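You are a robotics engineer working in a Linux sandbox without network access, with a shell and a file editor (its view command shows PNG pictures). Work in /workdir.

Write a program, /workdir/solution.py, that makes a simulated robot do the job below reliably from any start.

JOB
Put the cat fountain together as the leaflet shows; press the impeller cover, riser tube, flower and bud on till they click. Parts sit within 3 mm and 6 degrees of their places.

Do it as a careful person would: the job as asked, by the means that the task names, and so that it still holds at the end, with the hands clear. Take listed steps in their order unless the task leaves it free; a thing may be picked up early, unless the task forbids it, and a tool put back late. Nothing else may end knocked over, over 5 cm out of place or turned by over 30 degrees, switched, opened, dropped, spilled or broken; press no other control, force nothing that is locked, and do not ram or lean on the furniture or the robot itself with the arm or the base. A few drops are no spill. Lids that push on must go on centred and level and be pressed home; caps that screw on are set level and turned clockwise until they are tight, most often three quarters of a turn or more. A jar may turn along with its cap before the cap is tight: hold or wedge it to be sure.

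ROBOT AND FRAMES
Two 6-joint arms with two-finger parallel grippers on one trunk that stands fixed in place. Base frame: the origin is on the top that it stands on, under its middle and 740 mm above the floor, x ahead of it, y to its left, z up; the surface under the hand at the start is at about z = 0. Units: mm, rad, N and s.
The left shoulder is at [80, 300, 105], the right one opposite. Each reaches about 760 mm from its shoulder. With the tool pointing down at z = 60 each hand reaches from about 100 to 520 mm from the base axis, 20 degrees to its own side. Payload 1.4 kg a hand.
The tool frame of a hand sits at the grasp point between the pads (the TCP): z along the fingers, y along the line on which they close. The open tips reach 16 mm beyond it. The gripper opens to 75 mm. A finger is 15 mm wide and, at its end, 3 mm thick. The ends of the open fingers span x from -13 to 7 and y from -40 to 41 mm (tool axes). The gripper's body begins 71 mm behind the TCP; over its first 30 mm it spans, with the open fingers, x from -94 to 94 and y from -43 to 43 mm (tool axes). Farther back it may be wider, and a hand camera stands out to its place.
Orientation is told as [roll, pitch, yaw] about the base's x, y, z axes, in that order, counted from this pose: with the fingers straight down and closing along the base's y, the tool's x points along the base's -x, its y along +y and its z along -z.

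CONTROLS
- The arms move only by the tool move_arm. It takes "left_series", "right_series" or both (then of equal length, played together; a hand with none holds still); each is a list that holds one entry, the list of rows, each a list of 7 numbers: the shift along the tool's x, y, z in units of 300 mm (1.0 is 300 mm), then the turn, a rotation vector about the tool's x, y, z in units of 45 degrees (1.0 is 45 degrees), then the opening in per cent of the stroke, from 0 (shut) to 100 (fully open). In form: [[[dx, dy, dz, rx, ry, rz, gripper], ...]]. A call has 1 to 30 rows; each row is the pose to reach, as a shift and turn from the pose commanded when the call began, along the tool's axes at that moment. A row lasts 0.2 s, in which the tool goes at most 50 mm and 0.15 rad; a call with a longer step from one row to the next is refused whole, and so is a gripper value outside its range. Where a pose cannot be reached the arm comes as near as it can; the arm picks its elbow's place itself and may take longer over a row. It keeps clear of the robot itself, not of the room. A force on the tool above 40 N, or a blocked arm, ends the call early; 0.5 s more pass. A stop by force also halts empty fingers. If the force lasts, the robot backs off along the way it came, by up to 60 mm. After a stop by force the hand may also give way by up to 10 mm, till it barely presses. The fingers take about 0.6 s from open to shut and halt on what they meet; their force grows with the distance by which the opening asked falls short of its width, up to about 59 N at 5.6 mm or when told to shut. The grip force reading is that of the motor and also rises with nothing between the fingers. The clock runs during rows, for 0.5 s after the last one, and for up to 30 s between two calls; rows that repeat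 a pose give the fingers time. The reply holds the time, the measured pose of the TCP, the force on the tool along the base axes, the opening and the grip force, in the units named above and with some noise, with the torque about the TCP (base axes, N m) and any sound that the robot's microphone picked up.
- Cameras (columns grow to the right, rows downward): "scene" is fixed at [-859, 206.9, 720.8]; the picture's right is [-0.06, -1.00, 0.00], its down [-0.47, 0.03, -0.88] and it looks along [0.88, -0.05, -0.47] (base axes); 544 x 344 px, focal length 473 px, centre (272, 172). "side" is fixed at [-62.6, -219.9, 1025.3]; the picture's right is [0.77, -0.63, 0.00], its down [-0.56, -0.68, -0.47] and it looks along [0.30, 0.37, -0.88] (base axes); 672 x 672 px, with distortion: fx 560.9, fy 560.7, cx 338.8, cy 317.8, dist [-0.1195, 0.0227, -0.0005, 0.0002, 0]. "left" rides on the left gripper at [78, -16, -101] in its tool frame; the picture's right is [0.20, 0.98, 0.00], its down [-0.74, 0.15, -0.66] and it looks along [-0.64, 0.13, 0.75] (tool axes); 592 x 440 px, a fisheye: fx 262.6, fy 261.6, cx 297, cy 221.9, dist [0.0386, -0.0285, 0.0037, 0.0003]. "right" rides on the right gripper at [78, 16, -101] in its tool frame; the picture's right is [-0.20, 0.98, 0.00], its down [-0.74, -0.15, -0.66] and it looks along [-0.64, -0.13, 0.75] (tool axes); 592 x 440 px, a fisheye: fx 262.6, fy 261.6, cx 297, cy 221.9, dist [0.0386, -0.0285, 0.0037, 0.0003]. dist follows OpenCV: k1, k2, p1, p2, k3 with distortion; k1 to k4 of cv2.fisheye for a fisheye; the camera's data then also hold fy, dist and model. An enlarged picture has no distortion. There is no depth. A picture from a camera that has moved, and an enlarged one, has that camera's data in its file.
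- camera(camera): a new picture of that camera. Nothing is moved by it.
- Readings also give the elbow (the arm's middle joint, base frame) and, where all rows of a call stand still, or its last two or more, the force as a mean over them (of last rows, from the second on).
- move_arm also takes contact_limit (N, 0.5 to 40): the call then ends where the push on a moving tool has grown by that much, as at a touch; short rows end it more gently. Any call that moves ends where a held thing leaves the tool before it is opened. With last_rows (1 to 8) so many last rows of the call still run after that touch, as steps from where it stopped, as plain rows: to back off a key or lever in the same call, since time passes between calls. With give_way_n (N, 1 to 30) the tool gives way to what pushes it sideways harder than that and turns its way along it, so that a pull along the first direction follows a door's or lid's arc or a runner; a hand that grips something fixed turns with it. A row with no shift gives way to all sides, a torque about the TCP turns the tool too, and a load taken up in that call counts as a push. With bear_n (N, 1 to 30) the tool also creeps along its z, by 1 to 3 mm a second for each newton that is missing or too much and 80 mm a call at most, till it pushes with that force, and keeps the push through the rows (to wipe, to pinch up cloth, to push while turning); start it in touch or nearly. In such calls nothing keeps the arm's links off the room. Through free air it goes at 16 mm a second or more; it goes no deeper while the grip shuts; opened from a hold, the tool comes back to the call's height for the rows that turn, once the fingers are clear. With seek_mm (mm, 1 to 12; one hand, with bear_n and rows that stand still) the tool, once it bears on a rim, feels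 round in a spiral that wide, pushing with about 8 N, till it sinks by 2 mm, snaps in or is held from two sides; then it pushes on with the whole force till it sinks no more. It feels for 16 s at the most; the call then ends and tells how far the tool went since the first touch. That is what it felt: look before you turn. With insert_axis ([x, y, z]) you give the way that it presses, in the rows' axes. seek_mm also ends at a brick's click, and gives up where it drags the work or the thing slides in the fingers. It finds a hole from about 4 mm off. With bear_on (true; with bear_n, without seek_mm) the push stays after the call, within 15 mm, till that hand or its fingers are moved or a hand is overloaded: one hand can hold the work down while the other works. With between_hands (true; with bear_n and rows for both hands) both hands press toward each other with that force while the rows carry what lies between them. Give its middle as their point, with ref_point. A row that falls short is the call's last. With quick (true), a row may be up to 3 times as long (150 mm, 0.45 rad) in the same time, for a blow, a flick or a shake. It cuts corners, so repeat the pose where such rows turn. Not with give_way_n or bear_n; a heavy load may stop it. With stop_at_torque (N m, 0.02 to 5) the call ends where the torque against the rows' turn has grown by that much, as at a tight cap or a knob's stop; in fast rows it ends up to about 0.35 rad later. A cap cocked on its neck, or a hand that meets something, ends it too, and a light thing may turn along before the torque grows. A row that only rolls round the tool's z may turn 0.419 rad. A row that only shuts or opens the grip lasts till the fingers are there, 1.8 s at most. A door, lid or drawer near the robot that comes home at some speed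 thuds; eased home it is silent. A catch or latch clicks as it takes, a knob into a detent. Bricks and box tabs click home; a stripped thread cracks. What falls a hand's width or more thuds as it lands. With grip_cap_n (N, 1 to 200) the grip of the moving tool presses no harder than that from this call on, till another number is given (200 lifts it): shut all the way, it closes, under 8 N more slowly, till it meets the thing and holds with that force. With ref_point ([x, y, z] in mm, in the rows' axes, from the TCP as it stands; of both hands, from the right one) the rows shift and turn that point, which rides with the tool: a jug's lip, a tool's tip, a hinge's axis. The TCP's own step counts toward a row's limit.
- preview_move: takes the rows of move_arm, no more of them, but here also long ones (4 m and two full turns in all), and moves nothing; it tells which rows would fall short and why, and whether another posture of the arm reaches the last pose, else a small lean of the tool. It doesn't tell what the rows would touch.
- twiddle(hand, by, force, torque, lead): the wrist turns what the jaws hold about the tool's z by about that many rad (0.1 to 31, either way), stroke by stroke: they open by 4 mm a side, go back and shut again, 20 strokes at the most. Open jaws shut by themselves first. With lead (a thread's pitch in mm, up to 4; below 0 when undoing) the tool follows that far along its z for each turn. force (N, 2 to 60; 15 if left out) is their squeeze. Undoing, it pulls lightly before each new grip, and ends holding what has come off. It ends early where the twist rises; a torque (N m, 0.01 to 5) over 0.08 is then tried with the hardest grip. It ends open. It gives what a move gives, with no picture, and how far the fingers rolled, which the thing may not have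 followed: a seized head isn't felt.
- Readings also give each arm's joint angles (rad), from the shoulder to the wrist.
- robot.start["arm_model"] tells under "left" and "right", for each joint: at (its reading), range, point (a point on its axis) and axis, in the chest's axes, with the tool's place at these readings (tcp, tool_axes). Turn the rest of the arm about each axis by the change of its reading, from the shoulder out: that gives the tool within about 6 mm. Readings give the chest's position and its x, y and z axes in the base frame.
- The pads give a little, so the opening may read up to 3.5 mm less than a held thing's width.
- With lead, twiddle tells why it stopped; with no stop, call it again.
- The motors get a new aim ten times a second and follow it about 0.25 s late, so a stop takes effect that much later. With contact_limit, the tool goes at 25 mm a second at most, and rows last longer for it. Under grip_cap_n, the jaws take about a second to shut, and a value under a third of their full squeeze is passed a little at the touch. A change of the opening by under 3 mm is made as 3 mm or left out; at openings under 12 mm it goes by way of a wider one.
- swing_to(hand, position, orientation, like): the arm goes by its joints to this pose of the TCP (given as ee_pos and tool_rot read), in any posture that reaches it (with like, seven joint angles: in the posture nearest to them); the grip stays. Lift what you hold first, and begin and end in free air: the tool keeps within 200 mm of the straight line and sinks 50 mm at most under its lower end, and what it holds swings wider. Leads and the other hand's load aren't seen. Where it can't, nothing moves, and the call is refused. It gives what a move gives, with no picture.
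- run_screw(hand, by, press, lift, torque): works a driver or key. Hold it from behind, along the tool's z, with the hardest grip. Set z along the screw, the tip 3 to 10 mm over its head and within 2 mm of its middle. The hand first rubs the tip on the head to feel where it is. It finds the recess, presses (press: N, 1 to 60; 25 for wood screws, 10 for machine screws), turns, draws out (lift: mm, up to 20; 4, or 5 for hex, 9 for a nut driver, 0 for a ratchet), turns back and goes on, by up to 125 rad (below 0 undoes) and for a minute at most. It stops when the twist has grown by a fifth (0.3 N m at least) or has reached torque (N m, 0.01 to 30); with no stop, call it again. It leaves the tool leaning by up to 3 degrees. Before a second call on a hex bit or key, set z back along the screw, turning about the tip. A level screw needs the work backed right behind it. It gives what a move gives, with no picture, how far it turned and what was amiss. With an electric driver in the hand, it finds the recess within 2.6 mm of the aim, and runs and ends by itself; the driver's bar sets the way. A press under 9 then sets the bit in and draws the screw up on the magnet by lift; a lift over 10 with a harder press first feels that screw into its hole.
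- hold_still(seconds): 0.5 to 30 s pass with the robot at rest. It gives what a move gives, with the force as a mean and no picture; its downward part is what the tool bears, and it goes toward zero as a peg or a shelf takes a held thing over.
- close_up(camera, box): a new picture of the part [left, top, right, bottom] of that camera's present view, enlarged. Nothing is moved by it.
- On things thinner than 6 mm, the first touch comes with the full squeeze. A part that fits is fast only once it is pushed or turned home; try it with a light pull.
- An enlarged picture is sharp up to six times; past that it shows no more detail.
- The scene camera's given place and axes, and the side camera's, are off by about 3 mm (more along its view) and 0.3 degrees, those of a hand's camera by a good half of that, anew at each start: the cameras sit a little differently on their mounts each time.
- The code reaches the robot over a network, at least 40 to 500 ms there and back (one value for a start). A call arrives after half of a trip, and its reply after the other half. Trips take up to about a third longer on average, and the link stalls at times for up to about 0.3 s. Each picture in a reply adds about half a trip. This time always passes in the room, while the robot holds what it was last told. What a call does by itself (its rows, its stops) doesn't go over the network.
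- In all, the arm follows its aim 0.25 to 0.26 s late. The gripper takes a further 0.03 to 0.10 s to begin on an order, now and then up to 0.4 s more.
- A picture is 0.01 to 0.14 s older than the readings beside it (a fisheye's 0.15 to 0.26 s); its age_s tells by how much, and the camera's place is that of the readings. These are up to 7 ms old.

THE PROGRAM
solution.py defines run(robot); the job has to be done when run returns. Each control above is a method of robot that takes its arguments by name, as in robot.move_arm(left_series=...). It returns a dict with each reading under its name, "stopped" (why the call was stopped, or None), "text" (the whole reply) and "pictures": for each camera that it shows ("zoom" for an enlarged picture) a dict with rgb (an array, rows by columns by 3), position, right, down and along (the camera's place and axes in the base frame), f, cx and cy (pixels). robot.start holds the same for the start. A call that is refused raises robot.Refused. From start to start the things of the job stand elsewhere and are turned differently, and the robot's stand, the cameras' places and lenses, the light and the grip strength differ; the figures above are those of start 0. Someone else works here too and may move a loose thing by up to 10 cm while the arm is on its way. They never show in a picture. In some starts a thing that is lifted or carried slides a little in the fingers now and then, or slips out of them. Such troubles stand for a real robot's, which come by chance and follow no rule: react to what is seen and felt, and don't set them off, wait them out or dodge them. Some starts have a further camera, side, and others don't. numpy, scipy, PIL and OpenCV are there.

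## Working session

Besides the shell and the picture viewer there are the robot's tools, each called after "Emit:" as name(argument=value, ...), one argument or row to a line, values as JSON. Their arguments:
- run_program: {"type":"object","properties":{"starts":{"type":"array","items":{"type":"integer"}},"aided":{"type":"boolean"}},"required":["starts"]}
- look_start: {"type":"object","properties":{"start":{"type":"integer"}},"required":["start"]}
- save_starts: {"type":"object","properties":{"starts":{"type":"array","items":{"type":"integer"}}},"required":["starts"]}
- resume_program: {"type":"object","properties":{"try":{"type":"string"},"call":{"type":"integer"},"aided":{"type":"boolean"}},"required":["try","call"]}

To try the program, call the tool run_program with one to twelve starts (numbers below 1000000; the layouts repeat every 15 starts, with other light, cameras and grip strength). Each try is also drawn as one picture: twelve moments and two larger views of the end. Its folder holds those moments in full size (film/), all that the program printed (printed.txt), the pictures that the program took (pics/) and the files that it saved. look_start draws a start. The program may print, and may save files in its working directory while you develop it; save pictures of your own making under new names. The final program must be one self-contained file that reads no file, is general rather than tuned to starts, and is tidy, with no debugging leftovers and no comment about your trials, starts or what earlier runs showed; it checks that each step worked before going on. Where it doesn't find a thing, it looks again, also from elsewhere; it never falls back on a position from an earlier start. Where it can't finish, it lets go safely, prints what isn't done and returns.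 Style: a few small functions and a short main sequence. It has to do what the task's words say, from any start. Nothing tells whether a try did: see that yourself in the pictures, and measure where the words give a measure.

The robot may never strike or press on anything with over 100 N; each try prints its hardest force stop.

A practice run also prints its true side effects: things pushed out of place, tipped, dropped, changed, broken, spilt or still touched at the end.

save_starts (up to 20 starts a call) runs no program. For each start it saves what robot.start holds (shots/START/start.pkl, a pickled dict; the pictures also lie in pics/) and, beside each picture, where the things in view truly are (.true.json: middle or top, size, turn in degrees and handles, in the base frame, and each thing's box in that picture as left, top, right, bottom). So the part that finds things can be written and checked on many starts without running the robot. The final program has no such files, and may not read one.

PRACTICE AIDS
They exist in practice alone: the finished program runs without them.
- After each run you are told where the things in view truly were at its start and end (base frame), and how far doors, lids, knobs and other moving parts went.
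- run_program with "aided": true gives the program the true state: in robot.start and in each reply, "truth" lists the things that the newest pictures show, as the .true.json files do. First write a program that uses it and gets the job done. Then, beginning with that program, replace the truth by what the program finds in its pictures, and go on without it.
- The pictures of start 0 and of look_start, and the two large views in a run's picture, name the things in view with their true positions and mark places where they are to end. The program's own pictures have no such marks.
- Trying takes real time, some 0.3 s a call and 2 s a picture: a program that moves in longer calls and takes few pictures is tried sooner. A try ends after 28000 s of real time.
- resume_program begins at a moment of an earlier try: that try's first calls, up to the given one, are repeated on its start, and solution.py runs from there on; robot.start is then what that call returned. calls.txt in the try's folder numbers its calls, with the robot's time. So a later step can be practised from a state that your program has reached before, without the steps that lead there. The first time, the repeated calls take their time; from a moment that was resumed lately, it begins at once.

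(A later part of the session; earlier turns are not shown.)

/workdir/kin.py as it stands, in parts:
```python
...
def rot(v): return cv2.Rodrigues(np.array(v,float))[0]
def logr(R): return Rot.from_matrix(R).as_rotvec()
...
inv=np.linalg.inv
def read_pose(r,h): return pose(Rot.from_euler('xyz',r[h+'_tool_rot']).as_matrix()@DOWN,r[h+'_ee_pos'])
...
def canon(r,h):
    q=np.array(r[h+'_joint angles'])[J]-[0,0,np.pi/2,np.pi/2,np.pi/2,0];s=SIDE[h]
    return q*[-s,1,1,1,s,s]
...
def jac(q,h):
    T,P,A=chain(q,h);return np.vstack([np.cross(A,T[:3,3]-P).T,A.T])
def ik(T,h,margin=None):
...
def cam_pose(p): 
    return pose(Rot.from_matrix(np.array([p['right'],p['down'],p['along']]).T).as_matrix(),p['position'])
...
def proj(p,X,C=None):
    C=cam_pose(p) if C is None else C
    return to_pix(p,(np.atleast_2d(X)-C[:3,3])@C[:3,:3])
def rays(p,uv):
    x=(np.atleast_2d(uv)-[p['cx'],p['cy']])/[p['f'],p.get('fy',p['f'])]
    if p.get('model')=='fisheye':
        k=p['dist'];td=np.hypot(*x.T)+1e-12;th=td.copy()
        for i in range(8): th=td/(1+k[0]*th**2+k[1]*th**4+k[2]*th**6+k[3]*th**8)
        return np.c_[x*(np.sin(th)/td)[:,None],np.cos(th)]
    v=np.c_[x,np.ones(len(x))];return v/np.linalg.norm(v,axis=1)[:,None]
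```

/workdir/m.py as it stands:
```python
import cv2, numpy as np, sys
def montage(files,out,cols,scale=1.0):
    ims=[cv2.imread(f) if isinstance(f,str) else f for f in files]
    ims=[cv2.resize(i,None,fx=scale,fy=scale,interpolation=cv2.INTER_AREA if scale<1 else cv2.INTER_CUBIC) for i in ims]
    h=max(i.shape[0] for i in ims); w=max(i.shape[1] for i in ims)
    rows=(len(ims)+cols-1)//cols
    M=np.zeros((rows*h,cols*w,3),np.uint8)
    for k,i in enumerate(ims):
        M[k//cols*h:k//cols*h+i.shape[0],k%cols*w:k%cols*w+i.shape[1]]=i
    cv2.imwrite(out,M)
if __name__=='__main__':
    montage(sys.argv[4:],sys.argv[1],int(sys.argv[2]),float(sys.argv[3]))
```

Emit:
run_program(
  starts=[4,6,21],
)

```text
start 4: the program ran to its end; ended at 469 s after 348 calls; force stops 0; side effects: none; picture: runs/006_start4/film.png
truly, at the start (base frame, mm): fountain basin middle [315.0, 275.0, 48.0], turned -29.0 degrees; fountain pump middle [485.0, 234.0, 22.0], turned -90.0 degrees; pump impeller middle [217.0, -167.0, 14.0], turned 62.0 degrees; sponge sleeve middle [505.0, 670.0, 12.0], turned 23.0 degrees; filter deck middle [203.0, 564.0, 11.0], turned 6.0 degrees; carbon filter middle [509.0, -58.0, 8.0], turned -160.0 degrees; carbon filter middle [484.0, -167.0, 8.0], turned -48.0 degrees; drinking dish middle [292.0, -6.0, 13.0], turned -88.0 degrees; impeller cover middle [406.0, 541.0, 11.0], turned -145.0 degrees; riser tube middle [462.0, 70.0, 53.0], turned -95.0 degrees; flower spout middle [407.0, 646.0, 15.0], turned -112.0 degrees; flower bud middle [268.0, -247.0, 9.0], turned -172.0 degrees; drying stand middle [465.0, 102.0, 12.0], turned -95.0 degrees; leaflet middle [687.0, 346.0, 133.0], turned -96.0 degrees
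truly, at the end (base frame, mm): fountain basin middle [315.0, 275.0, 48.0], turned -29.0 degrees; fountain pump middle [485.0, 234.0, 22.0], turned -90.0 degrees; pump impeller middle [217.0, -167.0, 14.0], turned 62.0 degrees; sponge sleeve middle [505.0, 670.0, 12.0], turned 23.0 degrees; filter deck middle [203.0, 564.0, 11.0], turned 6.0 degrees; carbon filter middle [509.0, -58.0, 8.0], turned -160.0 degrees; carbon filter middle [484.0, -167.0, 8.0], turned -48.0 degrees; drinking dish middle [292.0, -6.0, 13.0], turned -88.0 degrees; impeller cover middle [406.0, 541.0, 11.0], turned -145.0 degrees; riser tube middle [462.0, 70.0, 53.0], turned -95.0 degrees; flower spout middle [407.0, 646.0, 15.0], turned -112.0 degrees; flower bud middle [268.0, -247.0, 9.0], turned -172.0 degrees; leaflet middle [687.0, 346.0, 133.0], turned -96.0 degrees; drying stand middle [465.0, 102.0, 12.0], turned -95.0 degrees

start 6: the program ran to its end; ended at 469 s after 348 calls; force stops 0; side effects: none; picture: runs/006_start6/film.png
truly, at the start (base frame, mm): fountain basin middle [298.0, 79.0, 48.0], turned -118.0 degrees; fountain pump middle [479.0, 201.0, 22.0], turned 126.0 degrees; pump impeller middle [476.0, 35.0, 14.0], turned -68.0 degrees; sponge sleeve middle [436.0, 378.0, 12.0], turned 93.0 degrees; filter deck middle [280.0, 313.0, 11.0], turned 9.0 degrees; carbon filter middle [278.0, -413.0, 8.0], turned 22.0 degrees; carbon filter middle [517.0, -301.0, 8.0], turned -13.0 degrees; drinking dish middle [319.0, -167.0, 13.0], turned -86.0 degrees; impeller cover middle [464.0, 297.0, 11.0], turned -162.0 degrees; riser tube middle [483.0, -175.0, 53.0], turned -90.0 degrees; flower spout middle [333.0, 524.0, 15.0], turned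 -92.0 degrees; flower bud middle [246.0, -307.0, 9.0], turned 97.0 degrees; drying stand middle [483.0, -143.0, 12.0], turned -90.0 degrees; leaflet middle [675.0, 41.0, 133.0], turned -100.0 degrees
truly, at the end (base frame, mm): fountain basin middle [298.0, 79.0, 48.0], turned -118.0 degrees; fountain pump middle [479.0, 201.0, 22.0], turned 126.0 degrees; pump impeller middle [476.0, 35.0, 14.0], turned -68.0 degrees; sponge sleeve middle [436.0, 378.0, 12.0], turned 93.0 degrees; filter deck middle [280.0, 313.0, 11.0], turned 9.0 degrees; carbon filter middle [278.0, -413.0, 8.0], turned 22.0 degrees; carbon filter middle [517.0, -301.0, 8.0], turned -13.0 degrees; drinking dish middle [319.0, -167.0, 13.0], turned -86.0 degrees; impeller cover middle [464.0, 297.0, 11.0], turned -162.0 degrees; riser tube middle [483.0, -175.0, 53.0], turned -90.0 degrees; flower spout middle [333.0, 524.0, 15.0], turned -92.0 degrees; flower bud middle [246.0, -307.0, 9.0], turned 97.0 degrees

start 21: the program ran to its end; ended at 458 s after 348 calls; force stops 0; side effects: none; picture: runs/006_start21/film.png
truly, at the start (base frame, mm): fountain basin middle [298.0, 79.0, 48.0], turned -118.0 degrees; fountain pump middle [479.0, 201.0, 22.0], turned 126.0 degrees; pump impeller middle [476.0, 35.0, 14.0], turned -68.0 degrees; sponge sleeve middle [436.0, 378.0, 12.0], turned 93.0 degrees; filter deck middle [280.0, 313.0, 11.0], turned 9.0 degrees; carbon filter middle [278.0, -413.0, 8.0], turned 22.0 degrees; carbon filter middle [517.0, -301.0, 8.0], turned -13.0 degrees; drinking dish middle [319.0, -167.0, 13.0], turned -86.0 degrees; impeller cover middle [464.0, 297.0, 11.0], turned -162.0 degrees; riser tube middle [483.0, -175.0,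 53.0], turned -90.0 degrees; flower spout middle [333.0, 524.0, 15.0], turned -92.0 degrees; flower bud middle [246.0, -307.0, 9.0], turned 97.0 degrees; drying stand middle [483.0, -143.0, 12.0], turned -90.0 degrees; leaflet middle [675.0, 41.0, 133.0], turned -100.0 degrees
truly, at the end (base frame, mm): fountain basin middle [388.0, 78.0, 48.0], turned -118.0 degrees; fountain pump middle [479.0, 201.0, 22.0], turned 126.0 degrees; pump impeller middle [476.0, 35.0, 14.0], turned -68.0 degrees; sponge sleeve middle [436.0, 378.0, 12.0], turned 93.0 degrees; filter deck middle [280.0, 313.0, 11.0], turned 9.0 degrees; carbon filter middle [278.0, -413.0, 8.0], turned 22.0 degrees; carbon filter middle [517.0, -301.0, 8.0], turned -13.0 degrees; drinking dish middle [319.0, -167.0, 13.0], turned -86.0 degrees; riser tube middle [483.0, -175.0, 53.0], turned -90.0 degrees; flower spout middle [333.0, 524.0, 15.0], turned -92.0 degrees; flower bud middle [246.0, -307.0, 9.0], turned 97.0 degrees
```

```bash
ls /workdir/runs
```

```text
002_start0
003_start1
004_start0
005_start7
006_start21
006_start4
006_start6
```

```bash
cd /workdir; for s in 4 6 21; do ls -l --time-style=full-iso runs/006_start$s/{solution.py,log.pkl,steps.pkl,film.png} | cut -c24-; done; cat > t5.py <<'E'
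from kin import *
log=pickle.load(open('runs/006_start4/steps.pkl','rb'))
for T,r in log[:56]:
    M=read_pose(r,'left');qc=ik(T,'left');q=ik(M,'left')
    F=np.r_[r.get('left_mean force',r['left_ft_force']),np.array(r['left_torque'])*1000]
    print(T[:3,3],M[:3,3]-T[:3,3],np.round((q-qc)*1000,1),jac(q,'left').T@F/1000)
st,log=pickle.load(open('runs/006_start4/log.pkl','rb'))
E=[];Tq=[]
for l in log:
    h=l['h'];r=l['r'];q=ik(read_pose(r,h),h);E.append((q-ik(l['cmd'],h))*1000);Tq.append(jac(q,h).T@np.r_[r[h+'_mean force'],np.array(r[h+'_torque'])*1000]/1000)
    assert abs(q-canon(r,h)).max()<0.01
E=np.array(E);Tq=np.array(Tq)
for sl in (slice(0,45),slice(45,90)):
  for j in range(6): print(j,np.percentile(E[sl,j],[0,10,25,50,75,90,100]),np.polyfit(E[sl,j]/1000,Tq[sl,j],1),np.corrcoef(E[sl,j],Tq[sl,j])[0,1].round(3))
E
python3 t5.py
```

```text
t  1648903 1970-01-01 00:00:00.000000000 +0000 runs/006_start4/film.png
t 73966501 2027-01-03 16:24:23.955596030 +0000 runs/006_start4/log.pkl
t     1269 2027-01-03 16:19:05.291861925 +0000 runs/006_start4/solution.py
t   147408 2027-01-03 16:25:23.053058002 +0000 runs/006_start4/steps.pkl
t  1615049 1970-01-01 00:00:00.000000000 +0000 runs/006_start6/film.png
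t 73966503 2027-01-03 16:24:26.391595920 +0000 runs/006_start6/log.pkl
t     1269 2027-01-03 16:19:05.767023253 +0000 runs/006_start6/solution.py
t   147662 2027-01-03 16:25:24.956562640 +0000 runs/006_start6/steps.pkl
t  1672222 1970-01-01 00:00:00.000000000 +0000 runs/006_start21/film.png
t 73966501 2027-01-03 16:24:22.519596094 +0000 runs/006_start21/log.pkl
t     1269 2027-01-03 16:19:05.399277818 +0000 runs/006_start21/solution.py
t   147514 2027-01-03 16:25:20.772323885 +0000 runs/006_start21/steps.pkl
[360. 400. 150.] [-9.8 -3.7 -5.9] [  4.4  -7.1  29.6  15.  -13.6 -11.4] [-0.35  1.33  2.93  1.75 -0.04 -0.06]
[361. 400. 150.] [-7.4 -3.5 -2.8] [  1.7 -10.3  21.4  12.3 -12.2 -11.5] [-0.21  0.93  2.19  1.38 -0.15 -0.05]
[362. 400. 150.] [-7.3 -3.8 -1.5] [  1.3 -14.6  21.2  11.8 -13.2 -11.1] [-0.03  1.16  2.97  1.95 -0.05 -0.07]
[363. 400. 150.] [-7.1 -3.3 -0.8] [  2.7 -16.8  21.1  10.1 -13.5 -11.4] [-0.21  1.34  3.18  2.   -0.13 -0.06]
[364. 400. 150.] [-7.3 -3.3 -0.6] [  2.8 -17.4  21.1  10.7 -13.5 -11.6] [-0.07  1.19  3.03  2.   -0.05 -0.09]
[365. 400. 150.] [-7.9 -3.1 -0.7] [  4.  -19.4  23.8  10.  -13.8 -12.7] [ 0.16  1.09  2.79  1.82  0.1  -0.11]
[366. 400. 150.] [-6.2 -2.2 -0.9] [  5.  -12.2  16.6  10.  -13.6 -11.7] [ 0.14  0.98  2.98  2.09  0.04 -0.1 ]
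[367. 400. 150.] [-6.4 -2.1 -0.9] [  5.5 -12.9  17.4   9.8 -13.2 -10.3] [ 0.2   0.93  2.76  1.93  0.09 -0.09]
[368. 400. 150.] [-6.6 -1.8 -1. ] [  6.5 -13.3  18.3   9.3 -13.5 -11.3] [ 0.49  1.03  2.89  1.96  0.25 -0.16]
[367. 400. 150.] [-5.6 -1.8 -1. ] [  5.6  -9.6  14.1   9.9 -13.3 -10.4] [ 0.23  0.72  2.04  1.4   0.05 -0.04]
[366. 400. 150.] [-4.6 -1.9 -0.9] [  4.3  -6.    9.6  10.7 -13.   -9.1] [-0.09  0.45  1.47  1.12 -0.05 -0.06]
[365. 400. 150.] [-3.7 -1.8 -0.9] [  3.8  -2.6   5.7  11.2 -12.8  -8.6] [ 0.26  0.18  0.62  0.52  0.08 -0.08]
[364. 400. 150.] [-2.7 -1.8 -0.9] [  2.8   1.1   1.5  11.7 -12.6  -7.7] [-0.15  0.32  0.8   0.57 -0.11 -0.06]
[363. 400. 150.] [-1.7 -1.9 -0.9] [  1.6   2.7  -0.2   9.8 -12.3  -6.4] [ 0.07  0.01  0.23  0.28 -0.02 -0.05]
[362. 400. 150.] [-0.9 -1.7 -0.9] [  0.9   6.8  -4.9  11.3 -10.7  -3.8] [-0.26 -0.25 -0.66 -0.38 -0.19 -0.04]
[361. 400. 150.] [-0.1 -1.3 -0.8] [  1.3   9.3  -8.   10.9 -10.3  -2.3] [ 0.27 -0.58 -1.51 -0.91  0.1  -0.06]
[360. 400. 150.] [ 0.8 -1.2 -0.8] [  0.7  12.7 -11.8  11.3 -10.1  -1.7] [-0.11 -0.9  -2.18 -1.29 -0.11  0.  ]
[359. 400. 150.] [ 1.8 -1.2 -0.8] [ -0.3  16.4 -15.8  11.7  -9.9  -0.7] [-0.32 -0.75 -2.17 -1.39 -0.26  0.05]
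[358. 400. 150.] [ 1.8 -1.1 -1.8] [ -0.1  19.9 -16.   12.3 -10.1  -2. ] [ 0.06 -0.63 -2.32 -1.64 -0.01  0.  ]
[357. 400. 150.] [ 1.4 -1.4 -2.4] [ -0.6  21.6 -15.6  14.3  -9.6  -0.5] [-0.2  -0.73 -2.52 -1.75 -0.15 -0.01]
[356. 400. 150.] [ 1.6 -1.6 -1.7] [ -1.4  20.4 -16.9  14.7  -9.2   1.3] [-0.28 -0.95 -2.48 -1.53 -0.2   0.03]
[355. 400. 150.] [ 1.1 -2.  -3.1] [ -2.2  20.4 -11.4  12.2  -9.    2. ] [-0.05 -0.68 -2.52 -1.72 -0.08 -0.03]
[354. 400. 150.] [ 1.9 -1.8 -2.5] [ -2.3  20.9 -14.1  11.4  -9.    2.2] [-0.25 -0.3  -1.93 -1.53 -0.23  0.07]
[356. 400. 150.] [ 0.  -1.9 -2.5] [-0.7 13.9 -6.5 10.8 -9.4  0.6] [-0.05 -0.55 -1.92 -1.3  -0.07  0.01]
[358. 400. 150.] [-1.9 -2.2 -2.6] [  0.3   8.5  -0.2  12.  -10.1  -2.3] [-0.39 -0.14 -0.64 -0.42 -0.24  0.01]
[360. 400. 150.] [-3.5 -2.8 -2.6] [  0.1   1.9   7.1  11.2 -10.3  -3.1] [-0.13  0.49  0.48  0.13 -0.13 -0.01]
[360. 401. 150.] [-3.6 -3.4 -2.6] [-1.6  0.8  8.3 11.1 -9.6 -0.5] [ 0.15  0.43  0.79  0.5   0.03 -0.02]
[360. 402. 150.] [-3.7 -4.1 -2.4] [-3.6 -0.3  8.8 11.8 -9.1  1.4] [-0.32  0.43  1.08  0.72 -0.21  0.06]
[360. 403. 150.] [-3.9 -4.7 -2.4] [-5.1 -1.9 10.5 11.6 -8.2  4.8] [-0.08  0.47  1.13  0.75 -0.12  0.03]
[360. 404. 150.] [-3.8 -5.4 -2.5] [-7.3 -2.4 11.5 11.1 -7.7  6.9] [-0.2   0.71  1.74  1.16 -0.14  0.06]
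[360. 405. 150.] [-4.3 -5.7 -2.5] [-7.6 -4.7 14.  10.8 -7.1  9.2] [-0.33  1.01  2.15  1.28 -0.28  0.17]
[360. 406. 150.] [-4.6 -5.  -2.3] [-5.1 -6.7 15.6  9.3 -7.2  8.7] [-0.67  0.82  2.6   1.84 -0.41  0.2 ]
[360. 407. 150.] [-4.9 -5.1 -2.2] [-5.6 -7.9 16.6  9.5 -6.   9.2] [-0.26  1.02  2.54  1.64 -0.19  0.11]
[360. 408. 150.] [-4.3 -5.5 -1.3] [-7.3 -9.7 15.2  8.7 -6.2  8.9] [-0.63  1.12  3.05  2.04 -0.42  0.2 ]
[360. 407. 150.] [-4.3 -4.5 -1.3] [-4.4 -8.4 13.8  8.9 -6.9  6.1] [-0.22  0.95  2.29  1.47 -0.2   0.14]
[360. 406. 150.] [-4.2 -3.6 -1.3] [-1.9 -6.9 12.   9.1 -7.6  3.6] [-0.15  0.43  1.15  0.75 -0.13  0.07]
[360. 405. 150.] [-4.1 -3.  -1.2] [-0.2 -5.7 10.3  9.7 -8.   2. ] [-0.1   1.04  2.09  1.19 -0.09  0.01]
[360. 404. 150.] [-3.9 -2.3 -1.4] [ 1.6 -3.2  8.3 10.2 -8.9 -1.7] [-0.31  0.55  1.3   0.85 -0.21  0.05]
[360. 403. 150.] [-3.9 -1.8 -1.2] [ 3.1 -2.5  6.7 11.2 -9.7 -5. ] [ 0.21  0.71  1.7   1.1   0.08 -0.04]
[360. 402. 150.] [-3.8 -1.  -1.2] [  5.3  -1.1   5.1  11.3 -10.3  -7.2] [ 0.23  0.77  1.62  0.93  0.12 -0.11]
[360. 401. 150.] [-3.7 -0.1 -1.3] [  7.9   0.3   3.9  11.1 -10.9  -9.7] [ 0.74  0.3   0.47  0.26  0.39 -0.2 ]
[360. 400. 150.] [-3.2 -0.3 -1.4] [  6.8   0.9   3.8   9.7 -11.   -9.6] [ 0.1   0.39  0.85  0.55  0.02 -0.08]
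[360. 399. 150.] [-3.2  0.7 -1.4] [  9.8   2.1   2.4   9.8 -11.7 -12.5] [ 0.31  0.38  0.68  0.41  0.11 -0.09]
[360. 398. 150.] [-2.9  0.1 -1.3] [  8.2   2.5   1.6  10.2 -12.4 -11. ] [ 0.48  0.33  0.34  0.11  0.26 -0.16]
[360. 397. 150.] [-2.5  0.4 -1.3] [  8.7   4.3  -0.4  10.4 -12.6 -11.5] [ 0.33  0.1   0.22  0.21  0.17 -0.16]
[360. 396. 150.] [-2.3  0.2 -1.4] [  8.    4.7  -0.4  10.  -12.4 -10.7] [ 0.6   0.03 -0.29 -0.24  0.25 -0.14]
[360. 395. 150.] [-1.9  0.2 -1.3] [  7.6   6.1  -2.4  10.5 -12.4 -10.3] [ 0.4  -0.34 -1.27 -0.84  0.19 -0.14]
[360. 394. 150.] [-1.6  0.1 -1.5] [  7.    7.   -2.6   9.8 -12.7 -11.7] [ 0.39 -0.36 -1.33 -0.9   0.19 -0.14]
[360. 396. 150.] [-1.7 -1.5 -1.5] [  2.8   4.8  -0.2   9.6 -12.2  -5.7] [ 0.12 -0.1  -0.26 -0.13  0.02 -0.05]
[360. 398. 150.] [-1.7 -2.9 -1.5] [-1.9  3.1  1.7  9.3 -9.8 -0.1] [ 0.04  0.04  0.38  0.39 -0.02 -0.01]
[360. 400. 150.] [-1.8 -4.5 -1.5] [-6.6  0.8  4.3  9.  -8.2  6.3] [-0.41 -0.02  0.03  0.08 -0.27  0.11]
[360. 400. 151.] [-1.9 -4.5 -2.4] [-6.5  0.   8.7  5.4 -8.2  6.2] [-0.15  0.36  0.81  0.48 -0.16  0.07]
[360. 400. 152.] [-1.9 -4.4 -3.4] [-6.2 -0.3 13.   1.4 -8.3  5.9] [-0.62  0.73  1.46  0.78 -0.42  0.16]
[360. 400. 153.] [-1.9 -4.5 -4.4] [-6.5 -0.8 17.6 -2.7 -8.2  6.2] [-0.15  0.85  1.79  1.01 -0.16  0.08]
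[360. 400. 154.] [-1.9 -4.5 -5.4] [-6.5 -1.3 22.2 -6.7 -8.2  6.2] [-0.2   0.95  2.1   1.2  -0.14  0.05]
[360. 400. 155.] [-0.3 -3.7 -3.8] [ -5.1  -2.4  17.5 -10.   -9.7   4.9] [-0.18  0.78  1.99  1.2  -0.15  0.05]
0 [-8.35 -5.85 -3.69 -0.04  4.66  6.87 10.33] [66.27 -0.02] 0.756
1 [-24.62 -14.41 -12.44  -7.54   4.33  10.78  21.14] [-66.29  -0.02] -0.786
2 [-16.62 -15.12 -13.24  -0.05  17.64  20.67  22.87] [134.11   0.07] 0.962
3 [-23.1  -19.24 -15.     6.4   16.72  18.05  22.69] [-19.22   0.35] -0.222
4 [-20.17 -16.61 -13.18   2.95  11.3   14.1   18.89] [ 2.77 -0.01] 0.177
5 [-15.31 -13.01 -10.73   3.44   9.64  12.38  14.  ] [3.61 0.02] 0.198
0 [-7.86 -5.38 -2.52  0.07  2.51  5.39  7.35] [32.28  0.03] 0.292
1 [-19.   -14.67 -11.77   1.77  13.3   17.99  21.32] [-53.81   0.15] -0.739
2 [-18.4  -16.96 -14.87 -11.17  14.83  18.51  22.93] [140.85   0.16] 0.959
3 [-17.42 -13.97 -11.89   7.36  15.74  17.22  25.03] [-59.51   0.23] -0.544
4 [-23.64 -16.73 -13.58  -0.68  12.72  14.71  21.64] [ 4.45 -0.  ] 0.396
5 [-11.41 -10.21  -8.91   4.66   8.92  11.4   14.01] [ 5.14 -0.01] 0.231
```

```bash
cd /workdir; cat > t6.py <<'E'
from kin import *
import json,glob
from m import montage
st,log=pickle.load(open('runs/006_start4/log.pkl','rb'))
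T={}
for f in glob.glob('shots/4/pics/*.true.json'):
    for t in json.load(open(f))['things']: T[(t['name'],tuple(t['centre']))]=t
ims=[]
for l in log[::10]:
    im=l['p']['rgb'][:,:,::-1].copy()
    for t in T.values():
        u=proj(l['p'],t['centre'])[0];cv2.circle(im,tuple(map(int,u)),3,(0,0,255),-1)
    ims.append(im)
montage(ims,'v/a.png',3)
E
python3 t6.py
```

```text
(no output)
```

View /workdir/v/a.png

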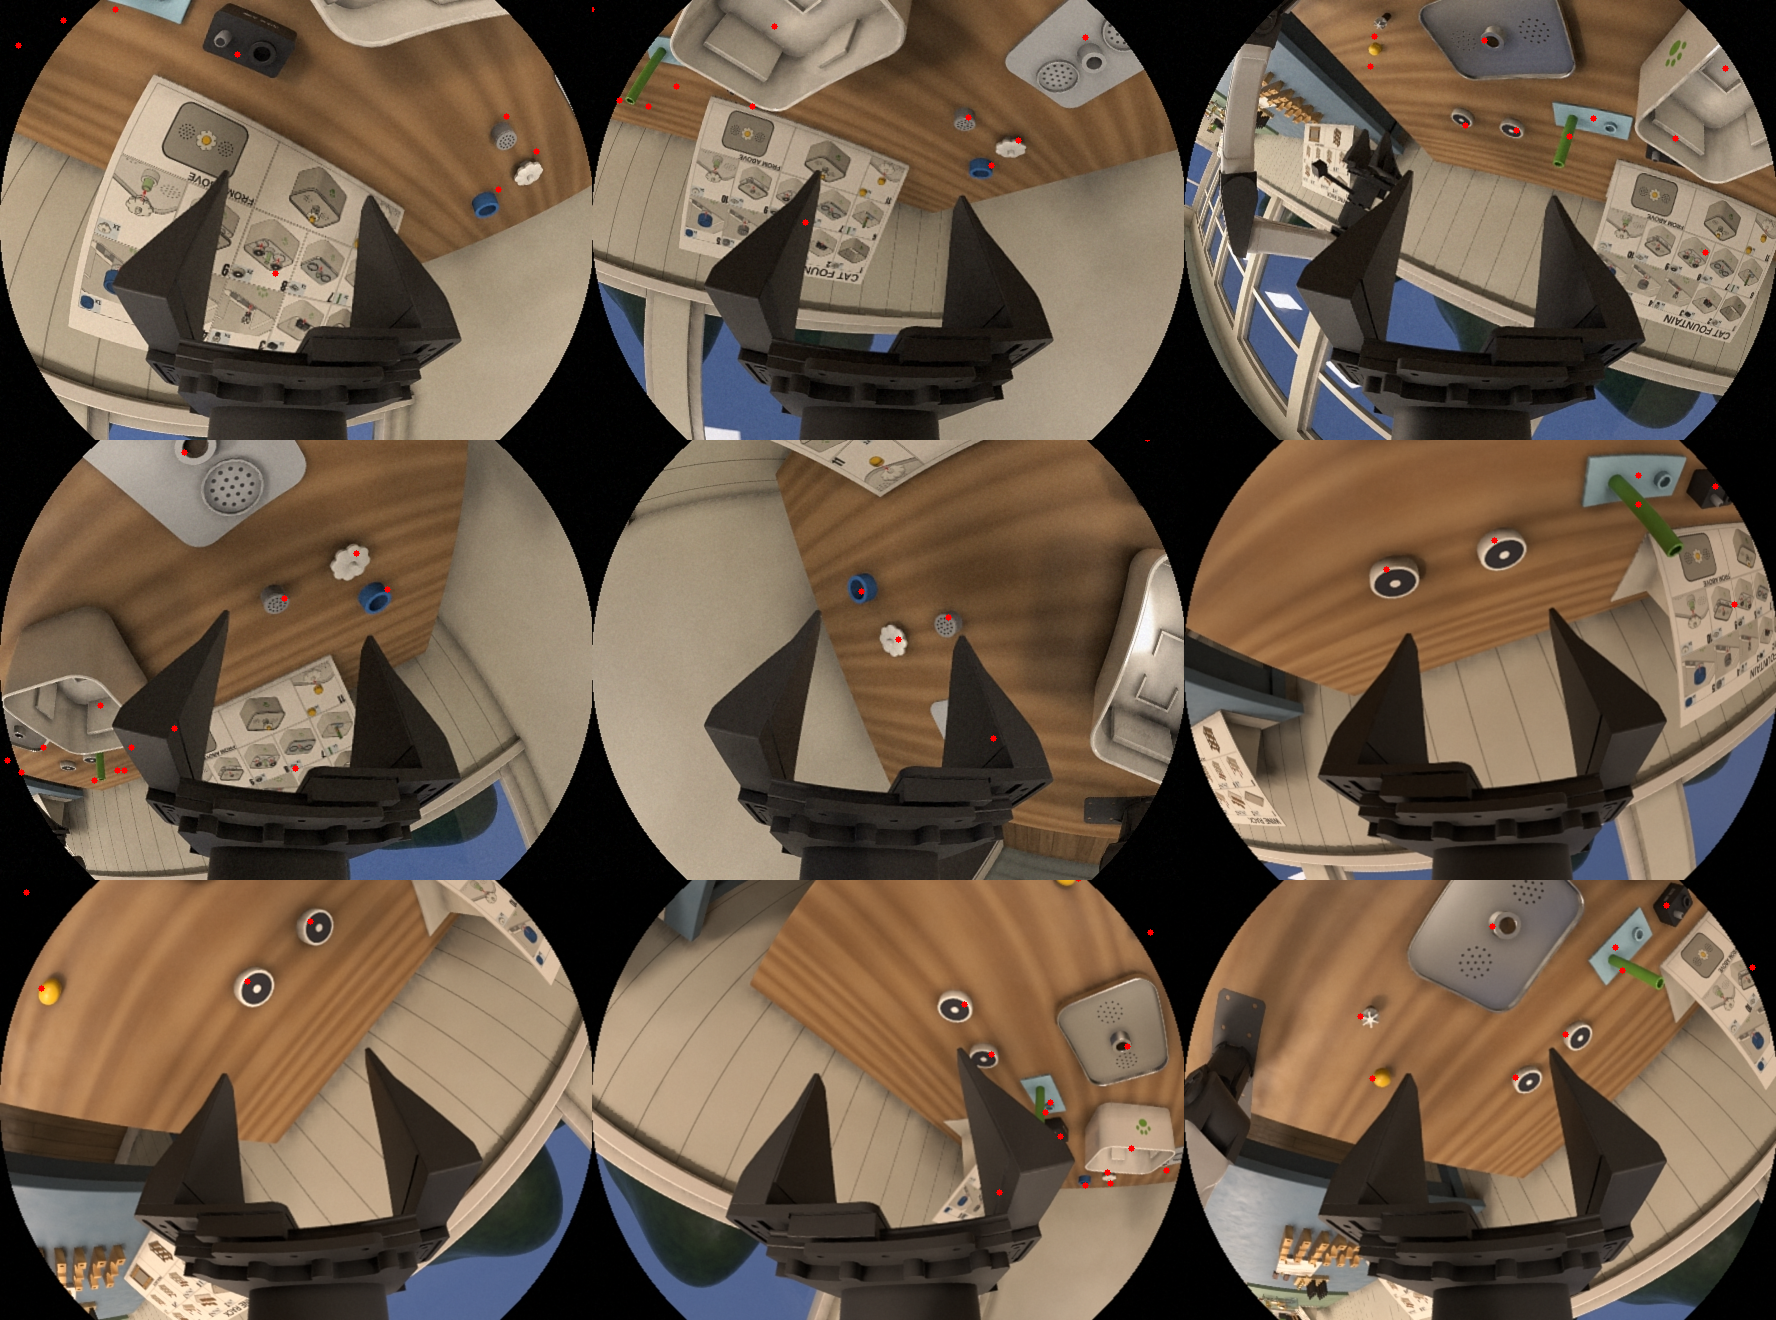

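```bash
cd /workdir; cat > ba.py <<'E'
from kin import *
import sys, scipy.sparse as sp
def feats(log):
    sift=cv2.SIFT_create(1500,contrastThreshold=0.02);F=[]
    masks={}
    for h in ('left','right'):
        G=np.array([cv2.GaussianBlur(l['p']['rgb'].max(2),(0,0),1) for l in log if l['h']==h])
        m=(np.percentile(G,80,axis=0)>85).astype(np.uint8);masks[h]=cv2.erode(m,np.ones((9,9)))
    for l in log:
        g=cv2.cvtColor(l['p']['rgb'],cv2.COLOR_RGB2GRAY)
        k,d=sift.detectAndCompute(g,masks[l['h']])
        d=np.sqrt(d/d.sum(1,keepdims=True))
        F.append((rays(l['p'],np.array([a.pt for a in k])-0.25+0.5),d.astype(np.float32)))
    return F
def tracks(log,F):
    C=[cam_pose(l['p']) for l in log];off=np.cumsum([0]+[len(f[0]) for f in F]);E=[]
    for i in range(len(F)):
        for j in range(i):
            S=F[i][1]@F[j][1].T;b=S.argmax(1);s=np.sqrt(np.maximum(2-2*np.sort(S,1)[:,-2:],0))
            a=np.where((s[:,1]<0.8*s[:,0])&(S.argmax(0)[b]==np.arange(len(b))))[0];b=b[a]
            u=F[i][0][a];v=F[j][0][b];t=C[i][:3,3]-C[j][:3,3];t/=np.linalg.norm(t)
            ok=(abs(np.cross(u@C[i][:3,:3].T,v@C[j][:3,:3].T)@t)<0.2)&(u[:,2]>0.3)&(v[:,2]>0.3)
            if ok.sum()<14:continue
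            a=a[ok];b=b[ok];u=u[ok];v=v[ok]
            Em,m=cv2.findEssentialMat(u[:,:2]/u[:,2:],v[:,:2]/v[:,2:],np.eye(3),cv2.USAC_FAST,0.999,0.004)
            if m is None or m.sum()<14:continue
            m=m.ravel()>0;E.append(np.c_[a[m]+off[i],b[m]+off[j]])
    E=np.vstack(E);n=off[-1]
    _,lab=sp.csgraph.connected_components(sp.coo_matrix((np.ones(len(E)),E.T),(n,n)),directed=False)
    cam=np.repeat(np.arange(len(F)),np.diff(off));U=np.vstack([f[0] for f in F])
    cnt=np.bincount(lab);keep=cnt[lab]>=3
    _,pt=np.unique(lab[keep],return_inverse=True)
    return cam[keep],pt,U[keep]
def skew(v):
    S=np.zeros(v.shape[:-1]+(3,3));S[...,0,1]=-v[...,2];S[...,0,2]=v[...,1];S[...,1,2]=-v[...,0];return S-np.swapaxes(S,-1,-2)
def solve(C0,cam,pt,U):
    C=C0.copy();n=pt.max()+1;m=len(C)
    w=np.einsum('nij,nj->ni',C[cam,:3,:3],U);P=np.eye(3)-w[:,:,None]*w[:,None]
    A=np.zeros((n,3,3));b=np.zeros((n,3));np.add.at(A,pt,P+np.eye(3)*1e-3);np.add.at(b,pt,np.einsum('nij,nj->ni',P,C[cam,:3,3])+1e-3*(C[cam,:3,3]+400*w));X=np.linalg.solve(A,b[...,None])[...,0]
    for it,s in enumerate([.1]*3+[.03]*4+[.01]*6+[.004]*8+[.002]*15):
        d=X[pt]-C[cam,:3,3];L=np.linalg.norm(d,axis=1);v=d/L[:,None];w=np.einsum('nij,nj->ni',C[cam,:3,:3],U)
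        r=v-w;e=np.linalg.norm(r,axis=1);W=1/(1+(e/s)**2)**(1 if it<13 else 2)/max(s,0.002)**2
        Jx=(np.eye(3)-v[:,:,None]*v[:,None])/L[:,None,None];Jc=np.concatenate([-Jx,skew(w)],2)
        Hx=np.zeros((n,3,3));np.add.at(Hx,pt,W[:,None,None]*Jx@Jx);Hx+=np.eye(3)*1e-4;gx=np.zeros((n,3));np.add.at(gx,pt,W[:,None]*np.einsum('nij,ni->nj',Jx,r))
        Hc=np.zeros((m,6,6));np.add.at(Hc,cam,W[:,None,None]*Jc.transpose(0,2,1)@Jc);gc=np.zeros((m,6));np.add.at(gc,cam,W[:,None]*np.einsum('nij,ni->nj',Jc,r))
        pw=1/np.array([20,20,20,.1,.1,.1])**2
        for i in range(m): gc[i]+=pw*np.r_[C[i,:3,3]-C0[i,:3,3],logr(C[i,:3,:3]@C0[i,:3,:3].T)];Hc[i]+=np.diag(pw)
        B=W[:,None,None]*Jc.transpose(0,2,1)@Jx
        ii=(cam[:,None,None]*6+np.arange(6)[:,None])+np.zeros((1,1,3),int);jj=(pt[:,None,None]*3+np.arange(3))+np.zeros((1,6,1),int)
        B=sp.csr_matrix((B.ravel(),(ii.ravel(),jj.ravel())),(6*m,3*n));Hi=sp.block_diag(list(np.linalg.inv(Hx)),format='csr')
        S=sp.block_diag(list(Hc)).toarray()-(B@Hi@B.T).toarray();dc=-np.linalg.solve(S,gc.ravel()-B@(Hi@gx.ravel()))
        X+=-(Hi@(gx.ravel()+B.T@dc)).reshape(-1,3);dc=dc.reshape(-1,6)
        for i in range(m): C[i,:3,3]+=dc[i,:3];C[i,:3,:3]=rot(dc[i,3:])@C[i,:3,:3]
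    good=e<0.005;print('median px',np.median(e)*262,'inl',good.mean(),'per cam',np.bincount(cam[good],minlength=m))
    return C,X,S,np.bincount(cam[good],minlength=m),good
if __name__=='__main__':
    st,log=pickle.load(open(sys.argv[1]+'/log.pkl','rb'))
    cam,pt,U=tracks(log,feats(log));print(len(cam),pt.max())
    C0=np.array([cam_pose(l['p']) for l in log]);C,X,S,cnt,good=solve(C0,cam,pt,U)
    for l in log: l['p'].pop('rgb')
    pickle.dump(dict(log=log,C0=C0,C=C,X=X,S=S,cnt=cnt,cam=cam,pt=pt,U=U,good=good),open(sys.argv[1]+'/ba.pkl','wb'))
E
export OMP_NUM_THREADS=1 OPENBLAS_NUM_THREADS=1; time (python3 ba.py runs/006_start4 & python3 ba.py runs/006_start6; wait;  python3 ba.py runs/006_start21)
cat > t7.py <<'E'
from kin import *
d=pickle.load(open('runs/006_start4/ba.pkl','rb'))
for l,C0,C,n in list(zip(d['log'],d['C0'],d['C'],d['cnt']))[:45]:
    if n<30:continue
    h=l['h'];M=read_pose(l['r'],h);T=C@inv(C0)@M;q=ik(M,h)
    print(n,q,'dp',T[:3,3]-M[:3,3],'drot',np.degrees(logr(T[:3,:3]@M[:3,:3].T)),'dq',np.degrees(ik(T,h)-q))
E
python3 t7.py
```

```text
39847 3250
median px 0.7805215309084126 inl 0.559715913368635 per cam [223 232  63 326 475 396  24 177 452  24 297 322   0 123 240 372  34 303   0 228 474 226 394 378 214  67 413 457  38 494  45  34 384 138 102 398 433 371   7 320  36 419
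 274  22 290 251 421  72 309 199 281 153 360 243 108 365  90 266 260 356 397 306 257 160 138 394 389 128 215 270 231 135 352 402 194 318 319 384 184 348 291 318 170 326
 296 239  58 182 123 306]
32159 3030
median px 0.9147635160247792 inl 0.5419322740134954 per cam [155 311 243 220 377 321 106 239 297  68 236 263   4 155 281 156 222 264  26 214 354 245 299 151  88 173 190 255 213 250 130 159 269 325  88 311 336 140  58 215  30 158
 250  77 140 273 281  33 223 118 223  60 244 138  73 128  28 331 292 239 166 277 242  51 186 301 236 230 221 135  76  73 234 243 221 281 282 232  72 158 176 171  64 307
 299 132  22 176 235 183]
42414 3162
median px 1.1148193699934659 inl 0.5168576413448389 per cam [201 217  73 278 419 348  21 155 434  16 254 276   0 102 201 309  34 272   0 193 386 188 308 346 175  53 365 389  49 438  32  38 340 113 115 355 348 327   0 312  23 377
 263  23 278 310 432  50 355 234 267 176 417 276 136 382  81 297 274 410 412 355 289 143 127 391 418 125 214 304 259 120 391 404 178 342 340 404 223 323 307 382 229 347
 334 278  54 228 114 346]
155 [-0.05  0.56 -0.71 -0.13  0.12  0.22] dp [ 7.06 -3.94  5.8 ] drot [-1.74 -2.83  4.99] dq [ 0.07 -0.57 -0.26 -1.47 -0.11  5.21]
311 [ 0.79 -0.2   0.   -0.37 -0.36 -0.39] dp [9.61 1.49 7.49] drot [-3.27 -2.48  3.74] dq [ 0.43  1.34 -1.97 -0.75 -1.56  5.38]
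243 [ 0.13 -0.49  0.15 -0.23  0.06  1.36] dp [ 8.41  5.77 10.29] drot [-3.04 -3.12  4.25] dq [ 2.61 -0.22 -0.54 -1.73 -1.96  3.32]
220 [-0.78 -0.06 -0.02 -0.37 -0.34  0.48] dp [-0.22  0.15  3.04] drot [-0.51  1.43  4.49] dq [ 0.23 -1.06  0.71 -0.51  0.65  4.69]
377 [-0.93 -0.46 -0.03 -0.23  0.4   0.37] dp [-1.61 -2.55  4.64] drot [-5.09  0.07  3.22] dq [ 0.27 -1.49  0.64 -1.41 -0.3   4.62]
321 [-0.89 -0.57  0.2  -0.28  0.39 -0.2 ] dp [-1.74 -2.54  1.97] drot [-4.91 -0.55  3.18] dq [ 0.19 -1.61  0.8  -1.69 -0.21  4.33]
106 [ 1.08 -0.13 -0.03 -0.3  -0.4   0.57] dp [11.3   8.24  8.42] drot [-2.44 -2.71  3.95] dq [ 0.13  1.71 -2.14 -0.88 -1.44  5.45]
239 [ 0.6   0.05 -0.24 -0.48 -0.15 -1.03] dp [ 6.92 -2.07  5.  ] drot [-3.51 -3.46  3.87] dq [ 0.2   0.53 -1.3  -1.07 -1.5   5.98]
297 [-0.95 -0.01 -0.04 -0.51  0.15  0.03] dp [-4.59 -2.1   1.87] drot [-3.16  0.64  4.13] dq [-0.4  -1.57  1.59 -1.45  0.48  5.14]
68 [ 1.11 -0.05  0.   -0.17 -0.1   0.24] dp [13.54 10.4   6.02] drot [-0.45 -2.42  4.85] dq [-0.04  2.24 -3.2  -0.33 -1.17  5.34]
236 [ 0.37 -0.48  0.29 -0.41 -0.05 -0.19] dp [ 8.89 -0.35  6.99] drot [-3.1  -3.18  4.39] dq [ 1.09  0.36 -0.96 -1.55 -1.44  5.03]
263 [-0.83 -0.15  0.08 -0.22 -0.07  0.  ] dp [-0.59 -1.    1.2 ] drot [-1.39 -0.28  5.05] dq [ 0.14 -1.29  0.98 -1.22  0.7   4.92]
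155 [ 0.22  0.1   0.   -0.27  0.03 -0.97] dp [ 6.41 -1.24  5.14] drot [-0.68 -2.37  5.5 ] dq [ 0.07  0.39 -1.65 -0.74 -0.16  5.55]
281 [-0.19  0.16 -0.16 -0.41  0.17 -0.68] dp [ 2.03 -4.84  4.57] drot [-2.92 -2.52  4.45] dq [-0.08 -0.64 -0.15 -1.35 -0.26  5.19]
156 [-0.59 -0.23  0.23 -0.37  0.09  1.63] dp [7.06 2.29 4.72] drot [-2.25 -1.55  5.06] dq [ 0.67 -1.53  1.08 -1.68  0.68  4.47]
222 [ 0.37  0.19 -0.39 -0.14 -0.11  1.  ] dp [10.62  3.59  8.47] drot [-1.64 -2.16  4.93] dq [ 0.48  0.55 -1.78 -0.73 -0.59  5.02]
264 [-0.42 -0.45  0.71 -1.12  0.08 -0.56] dp [ 0.57 -1.97  6.06] drot [-4.96 -0.28  2.86] dq [ 1.02 -0.96 -0.11 -0.86 -1.43  4.6 ]
214 [-0.34  0.25 -0.15 -0.42 -0.01 -0.1 ] dp [ 2.04 -4.3   5.52] drot [-1.98 -1.15  4.95] dq [-0.01 -0.79 -0.02 -1.01  0.23  5.17]
354 [-0.71 -0.45  0.19 -0.45 -0.14  0.13] dp [-0.66 -0.27  4.7 ] drot [-2.92  1.36  3.79] dq [ 0.82 -1.05  0.32 -0.7  -0.34  4.32]
245 [ 0.67 -0.09 -0.04 -0.54 -0.11 -0.87] dp [ 8.87 -1.94  5.66] drot [-3.13 -3.86  3.76] dq [ 0.02  0.69 -1.5  -1.02 -1.35  6.01]
299 [-0.93  0.44 -0.78 -0.14  0.11  0.56] dp [-5.93 -3.28  1.07] drot [-2.74  0.18  4.28] dq [-0.8  -3.3   5.4  -3.58  0.84  5.34]
151 [-0.92  0.1  -0.04 -0.27  0.1  -0.74] dp [-5.47  0.63 -0.2 ] drot [-1.79 -1.    4.93] dq [-0.66 -1.7   1.99 -1.74  1.    5.54]
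88 [-0.79 -0.41  0.39 -0.37 -0.06  1.19] dp [4.59 1.14 3.08] drot [-1.68 -0.21  4.7 ] dq [ 0.86 -1.51  0.79 -0.83  0.54  3.95]
173 [ 0.62 -0.07  0.03 -0.67  0.44 -0.97] dp [10.6  -0.85  3.18] drot [-1.14 -6.6   3.06] dq [-0.15  0.58 -1.42 -1.33 -1.39  6.12]
190 [-0.95 -0.03  0.09 -0.33  0.05 -0.52] dp [-3.1   1.06  0.28] drot [-1.86 -0.58  5.14] dq [-0.18 -1.58  1.56 -1.5   0.9   5.29]
255 [-0.85 -0.4   0.02 -0.13  0.23 -0.95] dp [-4.74  0.08 -0.79] drot [-3.98 -0.41  4.01] dq [-0.5  -1.87  1.54 -1.72  0.27  5.21]
213 [ 0.32 -0.54  0.56 -0.53  0.44  0.16] dp [13.56  0.56  5.04] drot [-1.48 -5.83  3.62] dq [ 0.82  0.06 -0.66 -2.61 -1.36  4.48]
250 [-1.03 -0.08  0.04 -0.28  0.22 -0.69] dp [-4.61  1.58 -0.89] drot [-2.9  -0.62  4.93] dq [-0.46 -1.8   1.95 -1.73  0.88  5.54]
130 [ 0.78 -0.09  0.2  -0.51 -0.12 -1.51] dp [9.89 1.62 2.28] drot [-1.74 -3.29  4.57] dq [-0.26  1.03 -1.24 -1.68 -1.25  5.91]
159 [ 0.28 -0.31  0.58 -0.95  0.16  1.43] dp [ 9.71  5.08 13.22] drot [-3.36 -4.1   3.68] dq [ 1.32  0.04 -1.   -1.35 -1.84  4.67]
269 [-0.49  0.12 -0.39 -0.13  0.    0.21] dp [ 0.96 -2.67  3.12] drot [-2.38 -1.14  4.88] dq [ 0.08 -1.66  1.69 -2.13  0.48  5.03]
325 [ 0.13 -0.34  0.18 -0.36  0.26  0.68] dp [10.55 -0.65  7.75] drot [-2.68 -4.31  3.96] dq [ 0.86 -0.34 -0.45 -2.   -1.18  4.46]
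88 [-0.91 -1.03  0.83 -0.64 -0.3  -1.75] dp [-1.4   9.27  1.82] drot [-2.13  2.72  3.05] dq [ 3.41 -2.08 -0.17  1.54 -2.57  2.45]
311 [-0.67 -0.2  -0.   -0.23 -0.01  0.11] dp [-0.62 -2.99  3.36] drot [-2.51 -0.16  4.31] dq [ 0.06 -1.14  0.58 -1.17  0.18  4.64]
336 [-0.76  0.23 -0.27 -0.34  0.21 -0.1 ] dp [-2.75 -2.99  1.78] drot [-3.04 -1.03  4.76] dq [-0.24 -1.65  1.84 -1.93  0.52  5.31]
140 [-0.93 -0.13  0.07 -0.37  0.15 -1.08] dp [-4.88  2.99 -0.18] drot [-2.93 -0.16  4.85] dq [-0.41 -1.82  1.84 -1.6   0.78  5.52]
58 [ 0.56 -0.59  0.09 -0.32  0.3   0.76] dp [11.35  3.21 11.03] drot [-1.63 -5.96  2.92] dq [ 0.99  0.27 -0.65 -2.42 -1.6   4.89]
215 [-0.69  0.   -0.16 -0.19  0.03  0.6 ] dp [ 1.72 -1.5   2.88] drot [-2.13 -0.87  5.02] dq [ 0.17 -1.59  1.39 -1.64  0.71  4.93]
30 [ 0.32 -0.14  0.24 -0.76  0.3   1.79] dp [ 9.5   2.19 12.19] drot [-2.34 -5.05  3.44] dq [ 0.09 -0.22 -0.35 -1.97 -0.88  5.23]
158 [-0.83  0.08 -0.2  -0.1   0.07 -0.94] dp [-4.39  1.57 -0.16] drot [-1.81 -1.1   5.31] dq [-0.4  -1.82  2.13 -1.97  0.94  5.67]
250 [-0.2   0.22 -0.37 -0.15  0.19 -0.05] dp [ 4.69 -4.26  3.73] drot [-2.19 -2.96  4.81] dq [ 0.11 -0.83  0.26 -1.83 -0.03  5.04]
77 [ 0.93 -0.43  0.57 -0.91 -0.38  1.  ] dp [10.11  6.27 12.1 ] drot [-3.56 -3.53  3.05] dq [ 0.3   1.41 -1.54 -1.39 -1.61  5.89]
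140 [-1.32 -0.38 -0.06 -0.24  0.42 -0.86] dp [-9.26  2.25 -3.05] drot [-4.23  1.51  3.36] dq [-2.44 -1.93  2.06 -1.12  1.8   6.64]
real	3m15.505s
user	4m41.278s
sys	0m2.668s
```

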